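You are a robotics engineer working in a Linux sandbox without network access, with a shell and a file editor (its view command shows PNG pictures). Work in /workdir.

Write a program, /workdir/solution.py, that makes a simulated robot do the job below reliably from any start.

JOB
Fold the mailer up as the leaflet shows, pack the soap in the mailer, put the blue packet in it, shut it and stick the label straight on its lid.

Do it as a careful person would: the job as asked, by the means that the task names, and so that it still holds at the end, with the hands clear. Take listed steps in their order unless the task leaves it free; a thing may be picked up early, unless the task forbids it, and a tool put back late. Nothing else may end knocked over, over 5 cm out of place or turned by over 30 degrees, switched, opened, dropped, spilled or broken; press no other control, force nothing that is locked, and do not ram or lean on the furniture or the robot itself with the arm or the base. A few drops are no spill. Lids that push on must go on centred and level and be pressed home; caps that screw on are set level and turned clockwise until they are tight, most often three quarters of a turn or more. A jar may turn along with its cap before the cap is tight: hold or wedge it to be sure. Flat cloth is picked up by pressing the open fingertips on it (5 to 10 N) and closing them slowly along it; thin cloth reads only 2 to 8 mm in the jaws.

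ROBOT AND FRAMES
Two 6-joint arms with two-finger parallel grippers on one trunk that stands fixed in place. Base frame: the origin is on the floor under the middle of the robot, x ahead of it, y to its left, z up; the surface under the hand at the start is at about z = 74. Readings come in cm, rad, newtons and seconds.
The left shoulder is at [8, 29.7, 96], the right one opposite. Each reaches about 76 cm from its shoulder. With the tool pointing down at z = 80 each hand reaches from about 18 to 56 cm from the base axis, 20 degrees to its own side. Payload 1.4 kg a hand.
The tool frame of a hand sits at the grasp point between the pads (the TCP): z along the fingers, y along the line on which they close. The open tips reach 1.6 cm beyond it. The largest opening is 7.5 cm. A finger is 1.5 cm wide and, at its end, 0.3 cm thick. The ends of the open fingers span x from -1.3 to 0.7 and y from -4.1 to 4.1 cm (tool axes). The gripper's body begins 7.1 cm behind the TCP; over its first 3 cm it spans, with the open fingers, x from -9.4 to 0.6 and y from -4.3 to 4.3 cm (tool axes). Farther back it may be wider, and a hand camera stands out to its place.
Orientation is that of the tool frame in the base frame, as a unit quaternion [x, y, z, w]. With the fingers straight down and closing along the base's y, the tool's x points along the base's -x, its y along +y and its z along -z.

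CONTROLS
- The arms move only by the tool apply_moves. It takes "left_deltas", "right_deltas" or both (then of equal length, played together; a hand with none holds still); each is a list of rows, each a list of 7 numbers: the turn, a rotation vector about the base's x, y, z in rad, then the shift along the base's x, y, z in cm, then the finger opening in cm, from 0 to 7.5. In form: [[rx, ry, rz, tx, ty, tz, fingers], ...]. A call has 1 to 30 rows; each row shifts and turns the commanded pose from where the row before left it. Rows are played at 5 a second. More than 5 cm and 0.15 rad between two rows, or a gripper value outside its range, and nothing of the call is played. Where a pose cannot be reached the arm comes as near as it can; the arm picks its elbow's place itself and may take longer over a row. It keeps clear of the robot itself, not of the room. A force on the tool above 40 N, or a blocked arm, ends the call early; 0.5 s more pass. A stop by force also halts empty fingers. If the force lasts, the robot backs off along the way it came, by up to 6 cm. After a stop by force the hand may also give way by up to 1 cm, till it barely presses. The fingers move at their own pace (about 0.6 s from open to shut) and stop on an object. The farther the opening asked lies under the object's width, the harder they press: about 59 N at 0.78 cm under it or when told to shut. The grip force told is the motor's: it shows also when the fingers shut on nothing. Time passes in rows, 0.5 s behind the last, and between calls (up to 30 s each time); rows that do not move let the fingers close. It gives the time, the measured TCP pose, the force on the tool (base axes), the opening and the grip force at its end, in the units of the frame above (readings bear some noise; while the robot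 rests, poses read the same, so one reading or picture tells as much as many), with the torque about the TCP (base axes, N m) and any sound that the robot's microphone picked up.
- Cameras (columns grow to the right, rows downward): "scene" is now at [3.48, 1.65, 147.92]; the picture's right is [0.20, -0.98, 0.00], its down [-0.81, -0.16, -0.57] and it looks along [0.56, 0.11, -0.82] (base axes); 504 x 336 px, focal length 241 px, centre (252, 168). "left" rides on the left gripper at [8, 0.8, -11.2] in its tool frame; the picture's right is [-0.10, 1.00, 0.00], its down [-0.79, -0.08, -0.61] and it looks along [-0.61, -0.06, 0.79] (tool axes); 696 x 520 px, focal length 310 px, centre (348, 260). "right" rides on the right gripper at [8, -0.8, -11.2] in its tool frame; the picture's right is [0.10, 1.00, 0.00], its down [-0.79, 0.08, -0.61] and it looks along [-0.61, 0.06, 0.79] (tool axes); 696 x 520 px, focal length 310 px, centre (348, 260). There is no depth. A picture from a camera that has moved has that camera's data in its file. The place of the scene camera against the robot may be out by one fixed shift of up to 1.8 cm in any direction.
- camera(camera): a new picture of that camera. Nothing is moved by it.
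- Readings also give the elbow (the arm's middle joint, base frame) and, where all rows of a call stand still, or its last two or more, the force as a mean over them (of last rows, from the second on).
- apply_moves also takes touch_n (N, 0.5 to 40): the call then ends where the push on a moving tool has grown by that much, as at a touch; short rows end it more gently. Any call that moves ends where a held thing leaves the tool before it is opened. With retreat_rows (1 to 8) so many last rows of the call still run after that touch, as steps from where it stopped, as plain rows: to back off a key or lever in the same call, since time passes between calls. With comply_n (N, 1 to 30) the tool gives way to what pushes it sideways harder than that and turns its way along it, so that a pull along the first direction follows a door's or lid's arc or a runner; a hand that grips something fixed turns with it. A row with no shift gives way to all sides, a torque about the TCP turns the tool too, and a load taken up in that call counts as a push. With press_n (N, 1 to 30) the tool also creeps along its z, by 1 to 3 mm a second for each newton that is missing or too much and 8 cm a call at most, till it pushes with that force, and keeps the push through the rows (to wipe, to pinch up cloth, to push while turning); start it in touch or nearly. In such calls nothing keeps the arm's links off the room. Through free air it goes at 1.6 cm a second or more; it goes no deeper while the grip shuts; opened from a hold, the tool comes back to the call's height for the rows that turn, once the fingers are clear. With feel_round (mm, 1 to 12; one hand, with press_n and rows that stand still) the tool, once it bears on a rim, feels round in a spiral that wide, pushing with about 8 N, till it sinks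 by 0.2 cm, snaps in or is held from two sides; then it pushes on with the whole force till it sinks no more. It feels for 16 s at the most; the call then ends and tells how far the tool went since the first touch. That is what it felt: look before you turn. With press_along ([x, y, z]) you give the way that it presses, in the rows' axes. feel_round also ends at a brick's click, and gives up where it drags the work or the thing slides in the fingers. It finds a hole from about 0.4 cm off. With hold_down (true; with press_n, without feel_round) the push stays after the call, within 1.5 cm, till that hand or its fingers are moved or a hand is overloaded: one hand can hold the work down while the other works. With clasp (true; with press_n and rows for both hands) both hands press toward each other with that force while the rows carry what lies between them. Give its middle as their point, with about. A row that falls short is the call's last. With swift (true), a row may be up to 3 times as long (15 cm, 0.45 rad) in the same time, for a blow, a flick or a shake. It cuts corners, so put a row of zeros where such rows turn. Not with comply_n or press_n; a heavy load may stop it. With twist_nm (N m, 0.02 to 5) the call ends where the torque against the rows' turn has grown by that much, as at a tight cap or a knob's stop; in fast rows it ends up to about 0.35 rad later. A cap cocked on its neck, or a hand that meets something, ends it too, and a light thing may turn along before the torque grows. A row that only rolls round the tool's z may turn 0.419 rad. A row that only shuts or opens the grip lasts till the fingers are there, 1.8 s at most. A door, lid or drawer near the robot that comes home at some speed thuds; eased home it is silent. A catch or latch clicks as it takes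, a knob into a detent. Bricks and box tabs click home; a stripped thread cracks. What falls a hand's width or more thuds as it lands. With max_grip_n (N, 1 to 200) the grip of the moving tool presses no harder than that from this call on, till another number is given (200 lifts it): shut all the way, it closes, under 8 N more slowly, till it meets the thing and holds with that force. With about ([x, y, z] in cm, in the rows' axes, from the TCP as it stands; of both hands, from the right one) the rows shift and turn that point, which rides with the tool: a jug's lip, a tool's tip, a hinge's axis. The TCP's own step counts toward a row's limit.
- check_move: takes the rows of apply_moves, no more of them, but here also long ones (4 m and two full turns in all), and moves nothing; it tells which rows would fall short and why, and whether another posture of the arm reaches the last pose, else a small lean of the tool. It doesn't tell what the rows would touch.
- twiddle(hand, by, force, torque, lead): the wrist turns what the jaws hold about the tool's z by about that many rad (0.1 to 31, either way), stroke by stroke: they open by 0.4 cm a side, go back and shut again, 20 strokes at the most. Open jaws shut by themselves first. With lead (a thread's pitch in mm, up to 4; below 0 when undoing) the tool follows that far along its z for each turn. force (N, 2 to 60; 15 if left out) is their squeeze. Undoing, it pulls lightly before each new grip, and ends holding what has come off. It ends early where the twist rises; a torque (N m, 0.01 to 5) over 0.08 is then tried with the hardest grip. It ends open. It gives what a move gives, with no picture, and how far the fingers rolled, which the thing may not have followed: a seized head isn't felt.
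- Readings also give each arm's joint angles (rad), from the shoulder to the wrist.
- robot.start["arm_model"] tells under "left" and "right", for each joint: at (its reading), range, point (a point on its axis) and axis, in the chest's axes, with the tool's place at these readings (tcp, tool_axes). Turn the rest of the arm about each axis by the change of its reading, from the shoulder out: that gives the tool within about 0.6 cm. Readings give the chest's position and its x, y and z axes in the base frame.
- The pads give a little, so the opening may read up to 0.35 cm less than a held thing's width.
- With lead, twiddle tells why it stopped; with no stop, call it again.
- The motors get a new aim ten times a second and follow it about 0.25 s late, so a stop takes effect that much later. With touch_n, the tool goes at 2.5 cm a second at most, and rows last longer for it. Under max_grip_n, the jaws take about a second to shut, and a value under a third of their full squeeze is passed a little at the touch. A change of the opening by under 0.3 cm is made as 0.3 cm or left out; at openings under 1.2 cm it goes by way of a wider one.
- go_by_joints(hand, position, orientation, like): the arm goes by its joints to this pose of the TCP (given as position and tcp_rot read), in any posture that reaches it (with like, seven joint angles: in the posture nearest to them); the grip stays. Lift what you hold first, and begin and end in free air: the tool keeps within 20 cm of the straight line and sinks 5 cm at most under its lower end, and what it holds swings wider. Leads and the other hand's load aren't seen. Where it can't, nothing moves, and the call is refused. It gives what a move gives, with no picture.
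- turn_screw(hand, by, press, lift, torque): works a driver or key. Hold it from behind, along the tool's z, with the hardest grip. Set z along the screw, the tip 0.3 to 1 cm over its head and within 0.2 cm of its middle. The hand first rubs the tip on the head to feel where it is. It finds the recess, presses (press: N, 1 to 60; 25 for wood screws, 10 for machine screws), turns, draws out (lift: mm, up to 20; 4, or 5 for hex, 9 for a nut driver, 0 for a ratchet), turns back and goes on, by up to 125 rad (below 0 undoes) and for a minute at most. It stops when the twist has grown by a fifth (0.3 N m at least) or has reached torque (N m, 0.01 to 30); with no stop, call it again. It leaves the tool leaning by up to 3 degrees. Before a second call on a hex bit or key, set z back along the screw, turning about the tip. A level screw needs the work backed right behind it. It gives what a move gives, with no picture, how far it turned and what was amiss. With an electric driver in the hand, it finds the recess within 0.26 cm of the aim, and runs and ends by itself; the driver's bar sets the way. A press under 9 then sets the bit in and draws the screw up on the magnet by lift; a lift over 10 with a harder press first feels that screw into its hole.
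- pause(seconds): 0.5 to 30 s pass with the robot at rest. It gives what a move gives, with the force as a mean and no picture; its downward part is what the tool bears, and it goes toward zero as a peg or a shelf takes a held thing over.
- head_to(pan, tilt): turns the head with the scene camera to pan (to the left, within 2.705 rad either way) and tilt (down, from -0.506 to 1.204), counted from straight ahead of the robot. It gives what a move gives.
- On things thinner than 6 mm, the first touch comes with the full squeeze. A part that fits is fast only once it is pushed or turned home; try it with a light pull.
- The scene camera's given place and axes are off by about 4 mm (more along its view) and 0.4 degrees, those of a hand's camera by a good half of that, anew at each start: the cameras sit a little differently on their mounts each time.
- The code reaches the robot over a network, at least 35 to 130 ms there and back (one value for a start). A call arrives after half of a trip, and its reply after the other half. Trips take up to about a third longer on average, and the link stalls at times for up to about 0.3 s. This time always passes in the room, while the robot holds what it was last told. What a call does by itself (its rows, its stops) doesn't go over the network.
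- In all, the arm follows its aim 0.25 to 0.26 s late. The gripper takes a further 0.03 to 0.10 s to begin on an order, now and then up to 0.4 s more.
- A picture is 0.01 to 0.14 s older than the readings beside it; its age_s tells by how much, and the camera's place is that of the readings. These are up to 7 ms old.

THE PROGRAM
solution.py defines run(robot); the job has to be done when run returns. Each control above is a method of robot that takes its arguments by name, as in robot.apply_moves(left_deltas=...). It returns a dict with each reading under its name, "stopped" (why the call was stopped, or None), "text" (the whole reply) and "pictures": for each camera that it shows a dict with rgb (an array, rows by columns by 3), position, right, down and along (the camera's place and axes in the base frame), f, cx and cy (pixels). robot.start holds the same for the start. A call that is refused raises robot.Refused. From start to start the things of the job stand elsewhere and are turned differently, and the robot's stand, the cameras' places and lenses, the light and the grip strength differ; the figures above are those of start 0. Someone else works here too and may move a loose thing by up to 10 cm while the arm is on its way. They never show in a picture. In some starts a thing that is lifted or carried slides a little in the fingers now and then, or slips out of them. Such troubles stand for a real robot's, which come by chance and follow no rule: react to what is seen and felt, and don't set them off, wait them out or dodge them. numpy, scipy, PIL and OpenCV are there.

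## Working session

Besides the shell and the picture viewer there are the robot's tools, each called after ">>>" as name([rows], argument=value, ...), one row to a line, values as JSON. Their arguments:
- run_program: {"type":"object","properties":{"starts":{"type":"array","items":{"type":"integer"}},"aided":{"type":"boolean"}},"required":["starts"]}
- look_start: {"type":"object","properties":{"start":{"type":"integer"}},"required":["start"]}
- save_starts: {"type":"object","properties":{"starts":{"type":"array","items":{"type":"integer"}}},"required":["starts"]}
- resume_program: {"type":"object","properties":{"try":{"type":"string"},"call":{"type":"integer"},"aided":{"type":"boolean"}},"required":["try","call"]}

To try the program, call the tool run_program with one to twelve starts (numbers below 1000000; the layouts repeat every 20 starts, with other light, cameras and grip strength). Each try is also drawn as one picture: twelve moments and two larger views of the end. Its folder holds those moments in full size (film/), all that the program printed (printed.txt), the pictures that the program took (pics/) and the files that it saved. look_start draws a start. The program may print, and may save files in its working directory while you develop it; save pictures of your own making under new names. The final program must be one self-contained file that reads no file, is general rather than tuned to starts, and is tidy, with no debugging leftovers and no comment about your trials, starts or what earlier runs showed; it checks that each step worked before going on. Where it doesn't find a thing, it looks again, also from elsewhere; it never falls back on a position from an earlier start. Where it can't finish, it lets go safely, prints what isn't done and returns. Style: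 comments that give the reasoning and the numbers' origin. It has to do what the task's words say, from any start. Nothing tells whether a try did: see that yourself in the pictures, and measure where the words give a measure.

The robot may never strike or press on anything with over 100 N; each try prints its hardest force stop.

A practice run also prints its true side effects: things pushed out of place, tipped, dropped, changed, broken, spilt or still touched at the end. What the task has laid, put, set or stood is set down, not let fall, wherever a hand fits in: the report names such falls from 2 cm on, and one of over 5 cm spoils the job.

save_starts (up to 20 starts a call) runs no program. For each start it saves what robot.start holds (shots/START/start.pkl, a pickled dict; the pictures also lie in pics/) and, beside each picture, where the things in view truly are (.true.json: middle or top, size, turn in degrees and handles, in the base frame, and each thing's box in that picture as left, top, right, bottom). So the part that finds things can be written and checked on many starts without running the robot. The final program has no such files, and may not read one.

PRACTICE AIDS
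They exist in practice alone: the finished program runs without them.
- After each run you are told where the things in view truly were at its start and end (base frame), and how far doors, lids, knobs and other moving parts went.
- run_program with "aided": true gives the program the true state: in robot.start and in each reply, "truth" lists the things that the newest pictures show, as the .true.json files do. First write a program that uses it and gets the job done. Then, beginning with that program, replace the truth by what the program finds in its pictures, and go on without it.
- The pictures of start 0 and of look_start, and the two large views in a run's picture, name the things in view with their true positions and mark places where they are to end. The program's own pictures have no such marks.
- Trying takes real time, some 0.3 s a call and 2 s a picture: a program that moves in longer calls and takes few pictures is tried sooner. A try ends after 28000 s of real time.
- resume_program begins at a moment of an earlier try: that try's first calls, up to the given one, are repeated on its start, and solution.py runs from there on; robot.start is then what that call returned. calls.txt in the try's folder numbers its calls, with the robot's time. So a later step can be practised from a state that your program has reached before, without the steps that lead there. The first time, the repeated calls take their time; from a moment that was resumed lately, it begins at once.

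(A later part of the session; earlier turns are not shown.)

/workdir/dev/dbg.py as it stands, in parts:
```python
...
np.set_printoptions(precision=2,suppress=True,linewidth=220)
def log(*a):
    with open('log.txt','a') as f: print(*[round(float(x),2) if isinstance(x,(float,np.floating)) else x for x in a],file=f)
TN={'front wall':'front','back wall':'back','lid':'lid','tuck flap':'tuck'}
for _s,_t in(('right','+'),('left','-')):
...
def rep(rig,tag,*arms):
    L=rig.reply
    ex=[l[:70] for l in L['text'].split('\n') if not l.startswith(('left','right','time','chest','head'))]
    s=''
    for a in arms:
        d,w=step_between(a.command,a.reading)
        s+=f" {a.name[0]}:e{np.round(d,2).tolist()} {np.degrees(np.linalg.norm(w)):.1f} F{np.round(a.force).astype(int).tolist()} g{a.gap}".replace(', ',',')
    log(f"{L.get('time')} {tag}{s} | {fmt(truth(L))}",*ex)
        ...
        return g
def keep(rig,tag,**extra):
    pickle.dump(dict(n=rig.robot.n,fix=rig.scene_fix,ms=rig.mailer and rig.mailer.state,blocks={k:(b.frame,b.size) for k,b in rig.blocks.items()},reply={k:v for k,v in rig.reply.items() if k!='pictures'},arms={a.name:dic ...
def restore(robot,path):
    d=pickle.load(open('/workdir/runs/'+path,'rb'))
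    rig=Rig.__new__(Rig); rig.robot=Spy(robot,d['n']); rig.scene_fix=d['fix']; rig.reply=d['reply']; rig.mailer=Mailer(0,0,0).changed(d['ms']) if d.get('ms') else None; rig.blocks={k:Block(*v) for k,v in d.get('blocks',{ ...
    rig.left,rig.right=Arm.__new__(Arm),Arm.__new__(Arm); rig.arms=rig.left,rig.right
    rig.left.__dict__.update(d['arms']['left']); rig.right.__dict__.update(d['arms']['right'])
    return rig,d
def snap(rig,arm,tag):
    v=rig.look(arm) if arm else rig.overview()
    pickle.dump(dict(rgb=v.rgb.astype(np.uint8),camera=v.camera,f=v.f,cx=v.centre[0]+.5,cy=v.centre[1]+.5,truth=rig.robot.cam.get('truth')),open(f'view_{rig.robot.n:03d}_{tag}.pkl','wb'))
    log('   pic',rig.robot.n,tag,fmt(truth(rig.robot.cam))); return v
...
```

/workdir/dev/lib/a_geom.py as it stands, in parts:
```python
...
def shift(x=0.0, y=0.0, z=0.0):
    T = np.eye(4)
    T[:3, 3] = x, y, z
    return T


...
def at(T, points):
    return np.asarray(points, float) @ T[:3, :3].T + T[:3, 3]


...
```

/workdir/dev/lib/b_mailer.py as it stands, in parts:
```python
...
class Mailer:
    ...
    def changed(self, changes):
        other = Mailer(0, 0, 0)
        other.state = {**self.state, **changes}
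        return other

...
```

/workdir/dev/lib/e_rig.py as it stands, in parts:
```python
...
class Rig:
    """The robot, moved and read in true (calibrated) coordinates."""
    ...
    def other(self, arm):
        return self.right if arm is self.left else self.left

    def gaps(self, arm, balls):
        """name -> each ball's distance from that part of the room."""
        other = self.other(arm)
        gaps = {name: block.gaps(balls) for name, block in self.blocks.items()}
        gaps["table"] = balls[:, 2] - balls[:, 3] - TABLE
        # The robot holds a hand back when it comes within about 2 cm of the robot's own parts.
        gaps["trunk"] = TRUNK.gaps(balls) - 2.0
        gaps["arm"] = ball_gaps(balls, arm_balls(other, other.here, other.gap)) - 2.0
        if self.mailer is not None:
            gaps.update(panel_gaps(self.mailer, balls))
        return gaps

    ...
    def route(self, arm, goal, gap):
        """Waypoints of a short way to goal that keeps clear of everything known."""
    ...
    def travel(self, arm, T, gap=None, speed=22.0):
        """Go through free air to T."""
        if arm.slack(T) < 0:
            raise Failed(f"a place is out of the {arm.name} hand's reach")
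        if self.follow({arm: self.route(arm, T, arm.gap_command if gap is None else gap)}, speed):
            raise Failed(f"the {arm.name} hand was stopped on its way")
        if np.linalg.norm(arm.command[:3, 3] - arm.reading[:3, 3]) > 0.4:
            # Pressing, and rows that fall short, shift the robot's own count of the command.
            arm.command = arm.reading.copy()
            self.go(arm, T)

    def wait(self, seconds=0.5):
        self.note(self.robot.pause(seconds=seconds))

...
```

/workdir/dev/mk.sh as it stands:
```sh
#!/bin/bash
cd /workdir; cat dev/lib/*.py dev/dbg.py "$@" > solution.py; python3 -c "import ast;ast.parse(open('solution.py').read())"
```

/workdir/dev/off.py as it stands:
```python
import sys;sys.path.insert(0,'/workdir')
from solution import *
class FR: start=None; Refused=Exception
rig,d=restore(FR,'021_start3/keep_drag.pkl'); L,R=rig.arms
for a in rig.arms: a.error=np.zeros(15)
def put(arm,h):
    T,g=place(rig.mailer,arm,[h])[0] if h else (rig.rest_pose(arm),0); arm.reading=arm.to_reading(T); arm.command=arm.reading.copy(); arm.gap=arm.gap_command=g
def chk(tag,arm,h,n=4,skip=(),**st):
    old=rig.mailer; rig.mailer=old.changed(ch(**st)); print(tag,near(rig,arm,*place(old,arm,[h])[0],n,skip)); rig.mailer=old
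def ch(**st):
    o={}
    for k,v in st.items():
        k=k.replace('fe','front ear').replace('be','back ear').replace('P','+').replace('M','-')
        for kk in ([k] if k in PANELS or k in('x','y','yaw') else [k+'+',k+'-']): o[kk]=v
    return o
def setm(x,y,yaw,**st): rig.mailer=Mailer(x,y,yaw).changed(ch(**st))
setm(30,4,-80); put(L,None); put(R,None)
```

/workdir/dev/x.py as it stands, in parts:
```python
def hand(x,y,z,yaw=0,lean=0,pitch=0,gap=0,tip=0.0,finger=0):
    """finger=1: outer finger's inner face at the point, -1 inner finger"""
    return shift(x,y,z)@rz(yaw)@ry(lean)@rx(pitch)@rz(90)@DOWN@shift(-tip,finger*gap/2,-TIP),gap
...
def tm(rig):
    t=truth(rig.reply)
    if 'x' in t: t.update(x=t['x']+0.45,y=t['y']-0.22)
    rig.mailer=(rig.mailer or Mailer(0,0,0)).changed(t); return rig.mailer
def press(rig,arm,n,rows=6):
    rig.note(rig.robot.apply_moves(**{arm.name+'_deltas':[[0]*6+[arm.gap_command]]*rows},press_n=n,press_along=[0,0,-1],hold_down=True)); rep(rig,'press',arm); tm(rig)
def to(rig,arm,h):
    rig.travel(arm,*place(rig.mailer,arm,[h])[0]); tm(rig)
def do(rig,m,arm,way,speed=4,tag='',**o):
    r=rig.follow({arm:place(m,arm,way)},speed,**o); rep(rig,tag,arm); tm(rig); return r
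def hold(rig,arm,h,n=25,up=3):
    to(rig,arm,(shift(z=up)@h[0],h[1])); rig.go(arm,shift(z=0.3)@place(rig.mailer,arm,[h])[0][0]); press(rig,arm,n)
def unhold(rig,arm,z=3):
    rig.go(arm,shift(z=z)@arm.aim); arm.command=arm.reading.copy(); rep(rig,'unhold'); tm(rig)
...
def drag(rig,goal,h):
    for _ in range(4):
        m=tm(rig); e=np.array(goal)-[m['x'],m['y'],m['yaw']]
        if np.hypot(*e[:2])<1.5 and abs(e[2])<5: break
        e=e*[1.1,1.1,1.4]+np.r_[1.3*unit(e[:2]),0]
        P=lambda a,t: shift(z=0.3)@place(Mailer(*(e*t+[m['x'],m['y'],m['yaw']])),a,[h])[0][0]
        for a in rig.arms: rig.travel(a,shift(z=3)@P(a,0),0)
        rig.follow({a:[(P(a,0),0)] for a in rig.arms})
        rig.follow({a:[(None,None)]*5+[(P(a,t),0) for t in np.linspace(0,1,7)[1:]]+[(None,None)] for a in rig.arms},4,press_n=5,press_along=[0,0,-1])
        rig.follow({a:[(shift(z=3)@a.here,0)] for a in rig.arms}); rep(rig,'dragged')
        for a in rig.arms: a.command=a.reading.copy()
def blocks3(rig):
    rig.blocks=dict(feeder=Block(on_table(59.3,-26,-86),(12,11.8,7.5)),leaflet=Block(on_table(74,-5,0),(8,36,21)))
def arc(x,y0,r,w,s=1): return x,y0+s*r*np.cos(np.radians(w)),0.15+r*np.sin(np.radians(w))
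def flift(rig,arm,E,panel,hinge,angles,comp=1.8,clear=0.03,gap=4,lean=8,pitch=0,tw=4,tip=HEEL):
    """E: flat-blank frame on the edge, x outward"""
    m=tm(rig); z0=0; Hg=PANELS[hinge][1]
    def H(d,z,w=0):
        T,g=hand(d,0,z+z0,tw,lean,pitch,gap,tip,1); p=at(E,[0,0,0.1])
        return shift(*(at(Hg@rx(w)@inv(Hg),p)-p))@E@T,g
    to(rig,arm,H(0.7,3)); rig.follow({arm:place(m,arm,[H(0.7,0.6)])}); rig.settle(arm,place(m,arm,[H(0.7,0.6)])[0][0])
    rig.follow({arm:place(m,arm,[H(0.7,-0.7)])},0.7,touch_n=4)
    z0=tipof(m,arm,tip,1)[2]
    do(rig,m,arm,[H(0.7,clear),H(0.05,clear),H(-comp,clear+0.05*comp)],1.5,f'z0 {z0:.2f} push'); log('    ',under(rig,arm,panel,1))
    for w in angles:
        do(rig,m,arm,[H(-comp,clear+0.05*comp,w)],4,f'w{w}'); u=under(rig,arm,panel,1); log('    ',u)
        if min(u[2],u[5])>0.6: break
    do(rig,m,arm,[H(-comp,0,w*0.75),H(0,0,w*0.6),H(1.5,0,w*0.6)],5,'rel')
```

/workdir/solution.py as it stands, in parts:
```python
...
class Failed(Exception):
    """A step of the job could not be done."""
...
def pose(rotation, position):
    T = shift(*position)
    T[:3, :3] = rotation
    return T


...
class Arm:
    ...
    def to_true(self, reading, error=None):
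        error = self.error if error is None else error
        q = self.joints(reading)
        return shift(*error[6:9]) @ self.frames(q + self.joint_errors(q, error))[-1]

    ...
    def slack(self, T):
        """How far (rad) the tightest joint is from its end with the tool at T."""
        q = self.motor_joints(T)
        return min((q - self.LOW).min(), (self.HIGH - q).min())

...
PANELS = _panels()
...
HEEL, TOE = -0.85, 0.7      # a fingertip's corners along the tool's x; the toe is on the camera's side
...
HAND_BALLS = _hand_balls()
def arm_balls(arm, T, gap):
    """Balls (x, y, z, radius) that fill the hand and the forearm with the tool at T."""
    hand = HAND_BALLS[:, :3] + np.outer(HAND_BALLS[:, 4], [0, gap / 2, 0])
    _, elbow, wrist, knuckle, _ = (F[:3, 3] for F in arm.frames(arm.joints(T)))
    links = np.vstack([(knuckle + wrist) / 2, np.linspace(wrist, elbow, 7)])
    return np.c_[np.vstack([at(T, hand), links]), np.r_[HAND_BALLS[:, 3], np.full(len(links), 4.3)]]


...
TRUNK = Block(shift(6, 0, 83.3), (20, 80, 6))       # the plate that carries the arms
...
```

View /workdir/v/a.png

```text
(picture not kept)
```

```bash
cd /workdir
python3 - <<'EOF'
p='/workdir/dev/x.py'; s=open(p).read()
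s=s.replace("[H(-comp,0,w*0.5),H(1.5,0,w*0.45)]","[H(-comp,0,w*0.75),H(0,0,w*0.6),H(1.5,0,w*0.6)]")
s=s.replace("(70,-3,0),(8,32,21)","(74,-5,0),(8,36,21)")
open(p,'w').write(s)
p='/workdir/dev/lib/e_rig.py'; s=open(p).read()
s=s.replace('''        gaps["trunk"] = TRUNK.gaps(balls)
        # The robot holds a hand back when it comes within about 2 cm of the other.
''','''        # The robot holds a hand back when it comes within about 2 cm of the robot's own parts.
        gaps["trunk"] = TRUNK.gaps(balls) - 2.0
''')
open(p,'w').write(s)
EOF
dev/mk.sh dev/x.py; cd dev; python3 - <<'EOF'
from off import *
for st in((31,8,-60),(31,0,-50)):
  setm(*st)
  chk('rock',L,hand(4,16,.3,0,8,12,0,TOE),3)
  for y in (-12,-9): chk('under',R,hand(7.5,y,.5,90,-28,15,7,TOE,-1),5)
  put(R,hand(7.5,-9,.5,90,-28,15,7,TOE,-1))
  for h in (hand(4,1,.3,90,8,25,0,TOE),hand(3,0,.3,30,12,12,0,TOE),hand(3,0,.3,0,12,12,0,TOE)): chk('hold floor',L,h,4,('floor','table'))
  put(L,h)
  for w in(30,90,145): chk(f'front {w}',R,hand(*arc(7.5,-5.15,4.4,w,-1),90,np.interp(w,[30,90],[-25,-5]),22,np.interp(w,[30,90],[7,3]),TOE,-1),4,('front','front ear+'),front=w)
  put(L,None); h=hand(16,2,.3,90,0,25,0,TOE); put(R,h)
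  for w in(15,45,90,120,148): chk(f'back {w}',L,hand(*arc(5.8,5.15,15.6,w),0,np.interp(w,[30,90],[48,20]),15,0,TOE),3,back=w-3); chk('      holder',R,h,5,('table','inner+','rim+','side+'),back=w,front=80)
  put(L,None);put(R,None)
EOF
grep -n "hand(" ../runs/024_start3/solution.py | tail -6
```

```text
rock slack 1.10 lid:0.0@1,0 table:0.3@1,0 tuck:2.9@-1,0
under slack 0.50 trunk:-2.7@-8,10 table:0.5@1,0 front:1.7@1,0 fe+:1.8@1,0 floor:3.7@1,0
under slack 0.61 trunk:-0.1@-8,10 front:0.2@1,0 table:0.5@1,0 fe+:1.5@1,0 floor:3.6@1,0
hold floor slack 0.65 arm:1.8@-8,10 back:3.5@0,2 trunk:4.2@9,14 be-:4.5@0,2
hold floor slack 0.70 trunk:-1.4@9,14 arm:2.3@-1,10 back:3.4@-2,2 front:5.0@0,1
hold floor slack 0.62 trunk:-1.2@9,14 arm:1.3@9,14 back:3.6@-2,2 front:5.0@0,1
front 30 slack 0.63 trunk:1.0@-8,10 table:2.3@1,0 arm:3.2@-5,6 side+:4.3@1,0
front 90 slack 0.80 arm:1.8@-7,7 floor:4.3@1,0 table:4.6@1,0 side+:4.7@1,0
front 145 slack 0.78 arm:1.0@-7,7 floor:2.4@1,0 table:2.7@1,0 side+:3.1@1,0
back 15 slack 0.76 tuck:0.5@-1,0 lid:0.6@1,0 wing-:1.4@-0,1
      holder slack 0.52 be+:3.2@-1,0 floor:5.3@-1,0 back:5.8@-1,0 fe+:6.5@-2,4 front:6.8@-6,10
back 45 slack 0.71 tuck:-0.2@-1,0 lid:0.6@1,0 wing-:1.4@-0,1
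      holder slack 0.52 be+:3.2@-1,0 floor:5.3@-1,0 back:6.2@-1,0 fe+:6.5@-2,4 front:6.8@-6,10
back 90 slack 0.77 tuck:-0.5@-1,3 lid:0.5@0,0 wing-:1.3@-0,1
      holder slack 0.52 wing+:-1.6@-8,10 be+:2.1@-2,3 lid:2.5@-8,10 tuck:2.9@-8,10 back:3.4@-5,6
back 120 slack 0.58 tuck:-0.5@0,3 lid:0.1@-0,0 wing-:1.3@-0,1
      holder slack 0.52 wing+:-0.3@-5,6 be+:0.8@-2,2 lid:2.7@-8,10 back:3.0@-5,6 tuck:3.1@-8,10
back 148 slack 0.40 trunk:-1.7@-1,10 tuck:-0.3@0,1 lid:-0.2@-0,0
      holder slack 0.52 be+:0.9@-1,1 wing+:3.2@-4,5 back:4.7@-4,5 floor:5.3@-1,0 lid:5.4@-4,5
rock slack 0.97 lid:0.0@1,0 table:0.3@1,0 tuck:2.9@-1,0
under slack 0.28 trunk:-0.7@-8,10 table:0.5@1,0 front:1.7@1,0 fe+:1.8@1,0 floor:3.7@1,0
under slack 0.40 front:0.2@1,0 table:0.5@1,0 fe+:1.5@1,0 trunk:1.6@-8,10 floor:3.6@1,0
hold floor slack 0.79 trunk:1.5@9,14 arm:1.8@-8,10 back:3.5@0,2 be-:4.5@0,2
hold floor slack 0.89 trunk:-2.1@9,14 arm:2.3@-1,10 back:3.4@-2,2 front:5.0@0,1
hold floor slack 0.52 trunk:-0.9@9,14 arm:1.3@9,14 back:3.6@-2,2 front:5.0@0,1
front 30 slack 0.38 table:2.3@1,0 trunk:2.8@-8,10 arm:3.2@-5,6 side+:4.3@1,0
front 90 slack 0.40 arm:1.8@-7,7 floor:4.3@1,0 table:4.6@1,0 side+:4.7@1,0
front 145 slack 0.41 arm:1.0@-7,7 floor:2.4@1,0 table:2.7@1,0 side+:3.1@1,0
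back 15 slack 0.49 tuck:0.5@-1,0 lid:0.6@1,0 wing-:1.4@-0,1
      holder slack 0.17 be+:3.2@-1,0 floor:5.3@-1,0 back:5.8@-1,0 fe+:6.5@-2,4 front:6.8@-6,10
back 45 slack 0.53 tuck:-0.2@-1,0 lid:0.6@1,0 wing-:1.4@-0,1
      holder slack 0.17 be+:3.2@-1,0 floor:5.3@-1,0 back:6.2@-1,0 fe+:6.5@-2,4 front:6.8@-6,10
back 90 slack 0.67 tuck:-0.5@-1,3 lid:0.5@0,0 wing-:1.3@-0,1
      holder slack 0.17 wing+:-1.6@-8,10 be+:2.1@-2,3 lid:2.5@-8,10 tuck:2.9@-8,10 back:3.4@-5,6
back 120 slack 0.39 tuck:-0.5@0,3 lid:0.1@-0,0 wing-:1.3@-0,1
      holder slack 0.17 wing+:-0.3@-5,6 be+:0.8@-2,2 lid:2.7@-8,10 back:3.0@-5,6 tuck:3.1@-8,10
back 148 slack 0.20 trunk:-1.9@-1,10 tuck:-0.3@0,1 lid:-0.2@-0,0
      holder slack 0.17 be+:0.9@-1,1 wing+:3.2@-4,5 back:4.7@-4,5 floor:5.3@-1,0 lid:5.4@-4,5
681:def hand(x,y,z,yaw=0,lean=0,pitch=0,gap=0,tip=0.0,finger=0):
707:        T,g=hand(s*d,0,z+z0,s*tw,s*lean,pitch,gap,HEEL,s); return E@T,g
719:    hold(rig,m,R,hand(3,3.5,0.3,0,0,12,7,TOE),30)
725:        T,g=hand(6,0,0,0,45,10,5,0,1); return shift(0,WALL_Y+17*np.cos(np.radians(w)),17*np.sin(np.radians(w)))@rx(k*w)@T,g
729:    unhold(rig,R); hold(rig,m,R,hand(18.5,0,0.3,0,8,12,0,TOE),15)
731:        return hand(x,WALL_Y+r*np.cos(np.radians(w)),r*np.sin(np.radians(w)),0,np.interp(w,[80,130],[45,20]),0,0,TOE)
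```

```bash
cd /workdir; cat > dev/e.py <<'EOF'
def run(robot):
    rig,d=restore(robot,'021_start3/keep_drag.pkl'); L,R=rig.arms; m=tm(rig); blocks3(rig)
    for a in rig.arms: unhold(rig,a)
    drag(rig,(33.5,5,-57),hand(9.5,5,0.3,90,0,12,0,TOE))
    hold(rig,R,hand(3,0.5,.3,90,0,12,7,TOE),30)
    for _ in range(3):
        flift(rig,L,shift(7.72,22.9),'tuck','back',(10,25,38))
        if tm(rig)['back']>8: break
    m=tm(rig); b=m['back']
    to(rig,L,hand(5,17,8,0,8,12,0,TOE)); unhold(rig,R,6); to(rig,R,hand(7.5,-11.5,9,90,-20,15,7,TOE,-1)); rep(rig,'free')
    do(rig,m,L,[hand(5,17,.5,0,8,12,0,TOE)],6,'rock'); m=tm(rig); snap(rig,R,'a')
    m=m.changed(dict(zip('xy',at(m.frame,[0,-5.15*(1-np.cos(np.radians(b))),0]))))
    do(rig,m,R,[hand(7.5,-11,2,90,-24,15,7,TOE,-1),hand(7.5,-10.5,.8,90,-26,15,7,TOE,-1),hand(7.5,-9,.8,90,-28,15,7,TOE,-1)],6,'under')
    do(rig,m,L,[hand(5,17,6,0,8,12,0,TOE)],8,'off')
    h=hand(4,1,.3,80,8,18,0,TOE); to(rig,L,(shift(z=5)@h[0],0)); do(rig,m,L,[(shift(z=.3)@h[0],0)],4,'down'); press(rig,L,25); m=tm(rig)
    A=lambda w: hand(*arc(7.5,-5.15,np.interp(w,[15,60],[3.9,4.3]),w,-1),90,np.interp(w,[30,90],[-26,-8]),np.interp(w,[15,90],[15,24]),np.interp(w,[30,90],[7,4]),TOE,-1)
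    for w in(25,45,65,90,115,135,142,148):
        do(rig,m,R,[A(w-8),A(w)],4,f'w{w}')
    rig.wait(20); snap(rig,L,'a')
    do(rig,m,R,[A(w) for w in range(140,60,-10)]+[(shift(z=4)@A(70)[0],4)],6,'rel'); unhold(rig,L,7); keep(rig,'front')
    B=lambda w,x=5.5: hand(*arc(x,5.15,15.6,w),0,np.interp(w,[30,130],[48,8]),np.interp(w,[30,80],[15,0]),0,TOE)
    to(rig,L,hand(11,21.5,4,0,48,15,0,TOE)); hold(rig,R,hand(18,0,.3,0,4,12,2.5,TOE),25); m=tm(rig)
    do(rig,m,L,[hand(9.5,22,.8,0,48,15,0,TOE),hand(6,22,1,0,48,15,0,TOE)],6,'in')
    for w in(20,40,60,90,120,140,148):
        do(rig,m,L,[B(w-9),B(w)],7,f'w{w}')
    rig.wait(20); snap(rig,None,'a')
    do(rig,m,L,[B(w) for w in range(140,60,-10)],8,'rel'); unhold(rig,R); snap(rig,None,'a'); rig.wait(); tm(rig); keep(rig,'back')
    drag(rig,(37,5,-90),hand(17.5,0,0.3,0,5,12,0,TOE)); snap(rig,None,'a'); rig.wait(); tm(rig); keep(rig,'walls')
EOF
dev/mk.sh dev/x.py dev/e.py
```

```text
(no output)
```

>>> resume_program(try="021_start3", call=76, aided=true)

```text
start 3: the program ran to its end; ended at 367 s after 97 calls; force stops 0; side effects: none; picture: runs/027_start3/film.png
truly, at the start (base frame, cm): mailer middle [37.1, 0.1, 74.1], turned -84.0 degrees; soap middle [57.1, 25.3, 74.9], turned -99.0 degrees; mailer inside top [37.5, 0.1, 74.3], turned -84.0 degrees; blue packet middle [35.8, 36.7, 74.8], turned -66.0 degrees; label middle [54.3, -26.1, 81.5], turned -86.0 degrees; mailer right front ear middle [30.6, -11.9, 74.1], turned to -0.0 degrees (shut 90.0, open 0.0); mailer right outer wall middle [38.3, -11.8, 74.1], turned to -0.0 degrees (shut 90.0, open 0.0); mailer front wall middle [29.3, -0.7, 74.1], turned to 0.0 degrees (shut 90.0, open 0.0); mailer right wall top middle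 [38.7, -14.8, 74.1], turned to -0.0 degrees (shut 90.0, open 0.0); mailer right inner wall middle [39.0, -17.7, 74.1], turned to 0.0 degrees (shut 90.0, open 0.0); mailer right back ear middle [45.9, -10.2, 74.1], turned to 0.0 degrees (shut 90.0, open 0.0); mailer left inner wall middle [35.2, 17.9, 74.1], turned to -0.0 degrees (shut 90.0, open 0.0); mailer back wall middle [44.8, 0.9, 74.1], turned to -0.0 degrees (shut 90.0, open 0.0); mailer left wall top middle [35.5, 15.0, 74.1], turned to -0.0 degrees (shut 90.0, open 0.0); mailer left outer wall middle [35.8, 12.0, 74.1], turned to -0.0 degrees (shut 90.0, open 0.0); mailer left front ear middle [28.3, 10.4, 74.1], turned to -0.0 degrees (shut 90.0, open 0.0)
truly, at the end (base frame, cm): mailer middle [31.8, 5.6, 74.2], turned -73.0 degrees; soap middle [57.1, 25.3, 74.9], turned -99.0 degrees; mailer inside top [32.1, 5.8, 74.3], turned -73.0 degrees; blue packet middle [35.8, 36.7, 74.8], turned -66.0 degrees; label middle [54.3, -26.1, 81.5], turned -86.0 degrees; mailer right inner wall middle [37.0, -11.5, 74.2], turned to 0.0 degrees (shut 90.0, open 0.0); mailer right wall top middle [36.1, -8.7, 74.2], turned to -0.0 degrees (shut 90.0, open 0.0); mailer left back ear middle [35.8, 18.6, 74.2], turned to 0.0 degrees (shut 90.0, open 0.0); mailer left lid wing middle [43.6, 19.8, 74.2], turned to 0.0 degrees (shut 90.0, open 0.0); mailer right outer wall middle [35.3, -5.8, 74.2], turned to 0.0 degrees (shut 90.0, open 0.0); mailer right back ear middle [42.4, -2.9, 74.2], turned to 0.0 degrees (shut 90.0, open 0.0); mailer right front ear middle [27.7, -7.3, 74.2], turned to 0.0 degrees (shut 90.0, open 0.0); mailer left wall top middle [27.4, 20.0, 74.2], turned to 0.3 degrees (shut 90.0, open 0.0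); mailer left outer wall middle [28.2, 17.1, 74.2], turned to 0.0 degrees (shut 90.0, open 0.0); mailer left inner wall middle [26.5, 22.7, 74.2], turned to -0.0 degrees (shut 90.0, open 0.0); mailer lid middle [46.5, 10.2, 74.2], turned to 0.0 degrees (shut 90.0, open 0.0)
truly, parts that move: mailer right front ear turns from 90 (shut) to 0 (open) degrees: -0 at the start, -0 to -0 on the way, 0 at the end; mailer right outer wall turns from 90 (shut) to 0 (open) degrees: -0 at the start, -0 to -0 on the way, 0 at the end; mailer front wall turns from 90 (shut) to 0 (open) degrees: 0 at the start, 0 to 0 on the way, 0 at the end; mailer right wall top turns from 90 (shut) to 0 (open) degrees: -0 at the start, -0 to -0 on the way, -0 at the end; mailer right inner wall turns from 90 (shut) to 0 (open) degrees: 0 at the start, 0 to 0 on the way, 0 at the end; mailer right back ear turns from 90 (shut) to 0 (open) degrees: 0 at the start, 0 to 0 on the way, 0 at the end; mailer left inner wall turns from 90 (shut) to 0 (open) degrees: -0 at the start, -0 to -0 on the way, -0 at the end; mailer back wall turns from 90 (shut) to 0 (open) degrees: -0 at the start, -0 to -0 on the way, -0 at the end
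```

```bash
cd /workdir; dev/lg
```

```text
runs/027_start3
150.6 unhold | x=29.3 y=3.9 yaw=-72.7
151.7 unhold | x=29.3 y=3.9 yaw=-72.7
164.9 dragged | x=33.8 y=5.0 yaw=-52.9
169.4 press r:e[2.11,-1.04,5.27] 1.2 F[1,-1,1] g7.03 | x=33.8 y=5.0 yaw=-52.9 the right forearm leant on something, up to 7 N
182.0 z0 -0.00 push l:e[0.02,0.08,-0.04] 0.3 F[-2,0,0] g4.0 | x=33.9 y=4.5 yaw=-56.6
     [ 7.88 22.78  0.07  7.9  21.23  0.07]
183.5 w10 l:e[-0.17,0.13,-0.25] 0.3 F[1,1,0] g4.0 | x=33.9 y=4.5 yaw=-56.6
     [ 8.01 22.38  2.95  8.03 20.83  2.96]
185.1 rel l:e[-0.19,-0.02,-0.22] 0.4 F[1,0,0] g4.0 | x=33.9 y=4.5 yaw=-56.6
194.0 z0 -0.02 push l:e[-0.04,0.12,0.02] 0.3 F[-2,0,1] g4.0 | x=34.0 y=4.1 yaw=-60.1
     [ 7.83 22.67  0.12  7.85 21.12  0.12]
195.5 w10 l:e[-0.11,0.03,-0.26] 0.4 F[-1,0,0] g4.0 | x=34.0 y=4.1 yaw=-60.1
     [ 7.78 22.3   2.91  7.8  20.75  2.92]
197.1 rel l:e[-0.1,-0.05,-0.04] 0.4 F[2,0,0] g4.0 | x=34.0 y=4.1 yaw=-60.1
206.8 z0 -0.03 push l:e[0.01,0.06,-0.03] 0.4 F[-2,1,1] g4.0 | x=34.0 y=3.6 yaw=-63.6
     [ 7.84 22.67  0.07  7.85 21.12  0.06]
208.3 w10 l:e[-0.01,0.0,-0.25] 0.2 F[0,0,0] g4.0 | x=34.0 y=3.6 yaw=-63.7
     [ 7.81 22.35  2.94  7.83 20.8   2.93]
210.0 rel l:e[-0.14,-0.14,-0.16] 0.4 F[1,1,-1] g4.0 | x=34.0 y=3.6 yaw=-63.7
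213.0 unhold | x=34.0 y=3.6 yaw=-63.7
216.1 free | x=34.0 y=3.6 yaw=-63.6
218.2 rock l:e[-0.06,-0.13,0.15] 0.5 F[0,0,0] g0.0 | x=34.0 y=3.6 yaw=-63.7
   pic 116 a x=34.0 y=3.6 yaw=-63.7
221.2 under r:e[0.05,0.12,0.25] 0.4 F[0,0,0] g7.03 | x=34.0 y=3.6 yaw=-63.6
222.6 off l:e[-0.02,-0.08,-0.25] 0.4 F[0,0,-1] g0.0 | x=34.0 y=3.6 yaw=-63.6
228.8 down l:e[0.01,0.05,0.02] 0.3 F[0,0,0] g0.0 | x=34.1 y=3.6 yaw=-63.7
230.6 press l:e[-0.13,0.03,-0.5] 0.5 F[0,5,25] g0.0 | x=34.1 y=3.6 yaw=-63.7
231.7 w25 r:e[0.02,0.07,0.24] 0.5 F[-1,0,-1] g7.03 | x=34.1 y=3.6 yaw=-63.7
233.1 w45 r:e[0.12,0.09,0.24] 0.7 F[-2,-1,1] g6.23 | x=34.1 y=3.6 yaw=-63.7
234.6 w65 r:e[0.11,0.01,0.21] 0.8 F[0,-1,0] g5.23 | x=34.1 y=3.6 yaw=-63.7
236.3 w90 r:e[0.2,0.04,0.28] 0.8 F[-1,0,0] g4.03 | x=34.1 y=3.6 yaw=-63.6
237.5 w115 r:e[0.14,-0.03,0.25] 0.9 F[0,0,1] g4.03 | x=34.1 y=3.6 yaw=-63.6
238.8 w135 r:e[0.09,-0.05,0.29] 0.8 F[-3,-1,1] g4.02 | x=34.1 y=3.6 yaw=-63.6
239.9 w142 r:e[-0.14,0.01,0.41] 0.7 F[-4,-3,4] g4.01 | x=34.1 y=3.6 yaw=-63.6
240.9 w148 r:e[-0.32,0.23,0.66] 1.8 F[-4,-6,9] g3.99 | x=34.1 y=3.6 yaw=-63.6
   pic 131 a x=34.1 y=3.6 yaw=-63.6
264.8 rel r:e[0.07,0.22,0.09] 0.5 F[1,1,-1] g4.0 | x=34.1 y=3.6 yaw=-63.6
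266.3 unhold | x=34.1 y=3.6 yaw=-63.6
KEEP front call 133
278.8 press r:e[-0.01,0.06,-0.43] 0.4 F[-3,-2,25] g2.48 | x=34.0 y=3.6 yaw=-63.6
280.8 in l:e[0.14,-0.13,0.17] 0.4 F[1,1,1] g0.0 | x=34.0 y=3.6 yaw=-63.6
282.3 w20 l:e[0.14,0.04,0.08] 0.5 F[2,0,-2] g0.0 | x=34.0 y=3.6 yaw=-63.6
284.0 w40 l:e[0.13,-0.0,0.12] 0.6 F[1,1,-1] g0.0 | x=34.0 y=3.6 yaw=-63.6
285.6 w60 l:e[0.15,0.05,0.07] 0.3 F[1,1,-1] g0.0 | x=34.0 y=3.6 yaw=-63.6
287.5 w90 l:e[0.18,-0.01,0.24] 0.6 F[0,0,0] g0.0 | x=34.1 y=3.6 yaw=-63.7
289.5 w120 l:e[0.08,-0.15,0.31] 0.1 F[2,0,0] g0.0 | x=34.1 y=3.6 yaw=-63.6
291.2 w140 l:e[0.11,-0.06,0.29] 0.3 F[0,1,0] g0.0 | x=34.1 y=3.6 yaw=-63.6
292.4 w148 l:e[0.1,0.01,0.25] 0.2 F[-1,1,0] g0.0 | x=34.1 y=3.6 yaw=-63.6
   pic 147 a x=34.1 y=3.6 yaw=-63.6
317.1 rel l:e[0.07,0.08,0.28] 0.2 F[0,0,0] g0.0 | x=34.0 y=3.6 yaw=-63.6
318.1 unhold | x=34.0 y=3.6 yaw=-63.6
   pic 150 a x=34.0 y=3.6 yaw=-63.6
KEEP back call 151
331.6 dragged | x=31.8 y=5.7 yaw=-72.7
343.0 dragged | x=31.8 y=5.7 yaw=-72.9
354.2 dragged | x=31.8 y=5.7 yaw=-72.9
365.2 dragged | x=31.8 y=5.6 yaw=-73.1
   pic 172 a x=31.8 y=5.6 yaw=-73.0
KEEP walls call 173
```

```bash
cd /workdir; cat >> dev/dbg.py <<'EOF'
DRY=False
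_follow=Rig.follow
def follow(s,ways,speed=10.0,**o):
    for arm,way in ways.items():
        worst=(9,'')
        for T,g in way:
            if T is None: continue
            g=arm.gap_command if g is None else g
            G=s.gaps(arm,arm_balls(arm,T,g)); G['table']=G['table'][len(HAND_BALLS)-24:]
            for k in G:
                if k not in PANELS and not(k=='arm' and len(ways)>1): worst=min(worst,(G[k].min(),k))
            worst=min(worst,(10*arm.slack(T),'slack'))
        if worst[0]<0:
            import traceback; log(f'   !! {arm.name} {worst[1]} {worst[0]:.1f}',[f'{f.name}:{f.line[:40]}' for f in traceback.extract_stack() if f.name not in('follow','go','do','to','travel')][-1])
    return _follow(s,ways,speed,**o)
Rig.follow=follow
class Fake:
    Refused=Exception; start=None
    def bind(s,rig): s.rig=rig; s.P={a.name:a.command.copy() for a in rig.arms}; s.g={a.name:a.gap_command for a in rig.arms}; s.t=0
    def reply(s,stop=None):
        r=dict(text='',stopped=stop,time=round(s.t))
        for n,T in s.P.items(): r.update({n+'_tcp_rot':Rotation.from_matrix(T[:3,:3]).as_quat(),n+'_position':T[:3,3].copy(),n+'_ft_force':[0,0,0],n+'_finger_gap':s.g[n]})
        return r
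    def pause(s,seconds): s.t+=seconds; return s.reply()
    def apply_moves(s,**k):
        for a in s.rig.arms:
            for r in k.get(a.name+'_deltas',[]):
                T=s.P[a.name]; s.P[a.name]=T=pose(cv2.Rodrigues(np.array(r[:3],float))[0]@T[:3,:3],T[:3,3]+r[3:6]); s.g[a.name]=r[6]; s.t+=.2
                if 'touch_n' in k and s.rig.gaps(a,arm_balls(a,a.to_true(T),r[6]))['table'].min()<0.1: return s.reply('touch')
        s.t+=.6; return s.reply()
EOF
python3 - <<'EOF'
p='/workdir/dev/dbg.py'; s=open(p).read()
s=s.replace("    return rig,d\n","    if DRY: robot.bind(rig)\n    return rig,d\n")
s=s.replace("def log(*a):\n","def log(*a):\n    if DRY: return print(*a) if '!!' in str(a[0]) else None\n")
s=s.replace("def snap(rig,arm,tag):\n","def snap(rig,arm,tag):\n    if DRY: return\n").replace("def keep(rig,tag,**extra):\n","def keep(rig,tag,**extra):\n    if DRY: return print('keep',tag,rig.reply['time'])\n")
open(p,'w').write(s)
p='/workdir/dev/lib/e_rig.py'; s=open(p).read()
s=s.replace('''        if self.follow({arm: self.route(arm, T, arm.gap_command if gap is None else gap)}, speed):
''','''        gap = arm.gap_command if gap is None else gap
        for name, room in self.gaps(arm, arm_balls(arm, T, gap)).items():
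            if room.min() < -0.7:
                raise Failed(f"the {name} is in the {arm.name} hand's way")
        if self.follow({arm: self.route(arm, T, gap)}, speed):
''')
open(p,'w').write(s)
p='/workdir/dev/x.py'; s=open(p).read()
s=s.replace("        for a in rig.arms: a.command=a.reading.copy()\n","        for a in rig.arms: a.command=a.reading.copy()\n        ex(rig,x=goal[0],y=goal[1],yaw=goal[2])\n")
s+='''def ch(**st):
    o={}
    for k,v in st.items():
        k=k.replace('fe','front ear').replace('be','back ear').replace('P','+').replace('M','-')
        for kk in ([k] if k in PANELS or k in('x','y','yaw') else [k+'+',k+'-']): o[kk]=v
    return o
def ex(rig,**st):
    if DRY: rig.mailer=rig.mailer.changed(ch(**st))
def need(rig,**st):
    ex(rig,**st)
    for k,v in ch(**st).items():
        if tm(rig)[k]<0.6*v: raise Failed(k)
'''
open(p,'w').write(s)
p='/workdir/dev/e.py'; s=open(p).read()
s=s.replace("    hold(rig,R,hand(3,0.5","    to(rig,L,hand(9,22,4,4,8,0,4)); hold(rig,R,hand(3,0.5")
s=s.replace("(10,25,38))\n","(10,25,38)); ex(rig,back=12)\n").replace("m=tm(rig); b=m","need(rig,back=12); m=tm(rig); b=m")
s=s.replace("unhold(rig,L,7);","need(rig,front=80); unhold(rig,L,7);").replace("8,'rel'); unhold(rig,R);","8,'rel'); need(rig,back=80); unhold(rig,R);")
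s=s.replace("hand(17.5,0,0.3,0,5,12,0,TOE)","hand(18,1,0.3,35,5,15,0,TOE)")
open(p,'w').write(s)
EOF
cat > dev/dry <<'EOF'
#!/bin/bash
cd /workdir; dev/mk.sh dev/x.py dev/e.py; python3 -c "
import solution as s; s.DRY=True; s.run(s.Fake())" 2>&1 | grep -v '^ *[~^]*$' | tail -${1:-25} | cut -c1-200
EOF
chmod +x dev/dry; time dev/dry
```

```text
Traceback (most recent call last):
  File "<string>", line 2, in <module>
    import solution as s; s.DRY=True; s.run(s.Fake())
  File "/workdir/solution.py", line 974, in run
    drag(rig,(37,5,-90),hand(18,1,0.3,35,5,15,0,TOE)); snap(rig,None,'a'); rig.wait(); tm(rig); keep(rig,'walls')
  File "/workdir/solution.py", line 912, in drag
    for a in rig.arms: rig.travel(a,shift(z=3)@P(a,0),0)
  File "/workdir/solution.py", line 679, in travel
    raise Failed(f"the {name} is in the {arm.name} hand's way")
solution.Failed: the trunk is in the left hand's way
   !! right arm -1.4 unhold:rig.go(arm,shift(z=z)@arm.aim); arm.comm
   !! right arm -0.6 run:to(rig,L,hand(5,17,8,0,8,12,0,TOE)); unh
   !! right arm -0.2 run:do(rig,m,R,[A(w-8),A(w)],4,f'w{w}')
   !! right arm -1.4 run:do(rig,m,R,[A(w-8),A(w)],4,f'w{w}')
   !! right arm -2.2 run:do(rig,m,R,[A(w-8),A(w)],4,f'w{w}')
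   !! right arm -2.3 run:do(rig,m,R,[A(w-8),A(w)],4,f'w{w}')
   !! right arm -2.2 run:do(rig,m,R,[A(w-8),A(w)],4,f'w{w}')
   !! right arm -2.1 run:do(rig,m,R,[A(w-8),A(w)],4,f'w{w}')
   !! right arm -2.3 run:do(rig,m,R,[A(w) for w in range(140,60,-
   !! left arm -0.0 unhold:rig.go(arm,shift(z=z)@arm.aim); arm.comm
keep front 88
keep back 139
real	0m2.434s
user	0m2.270s
sys	0m0.181s
```

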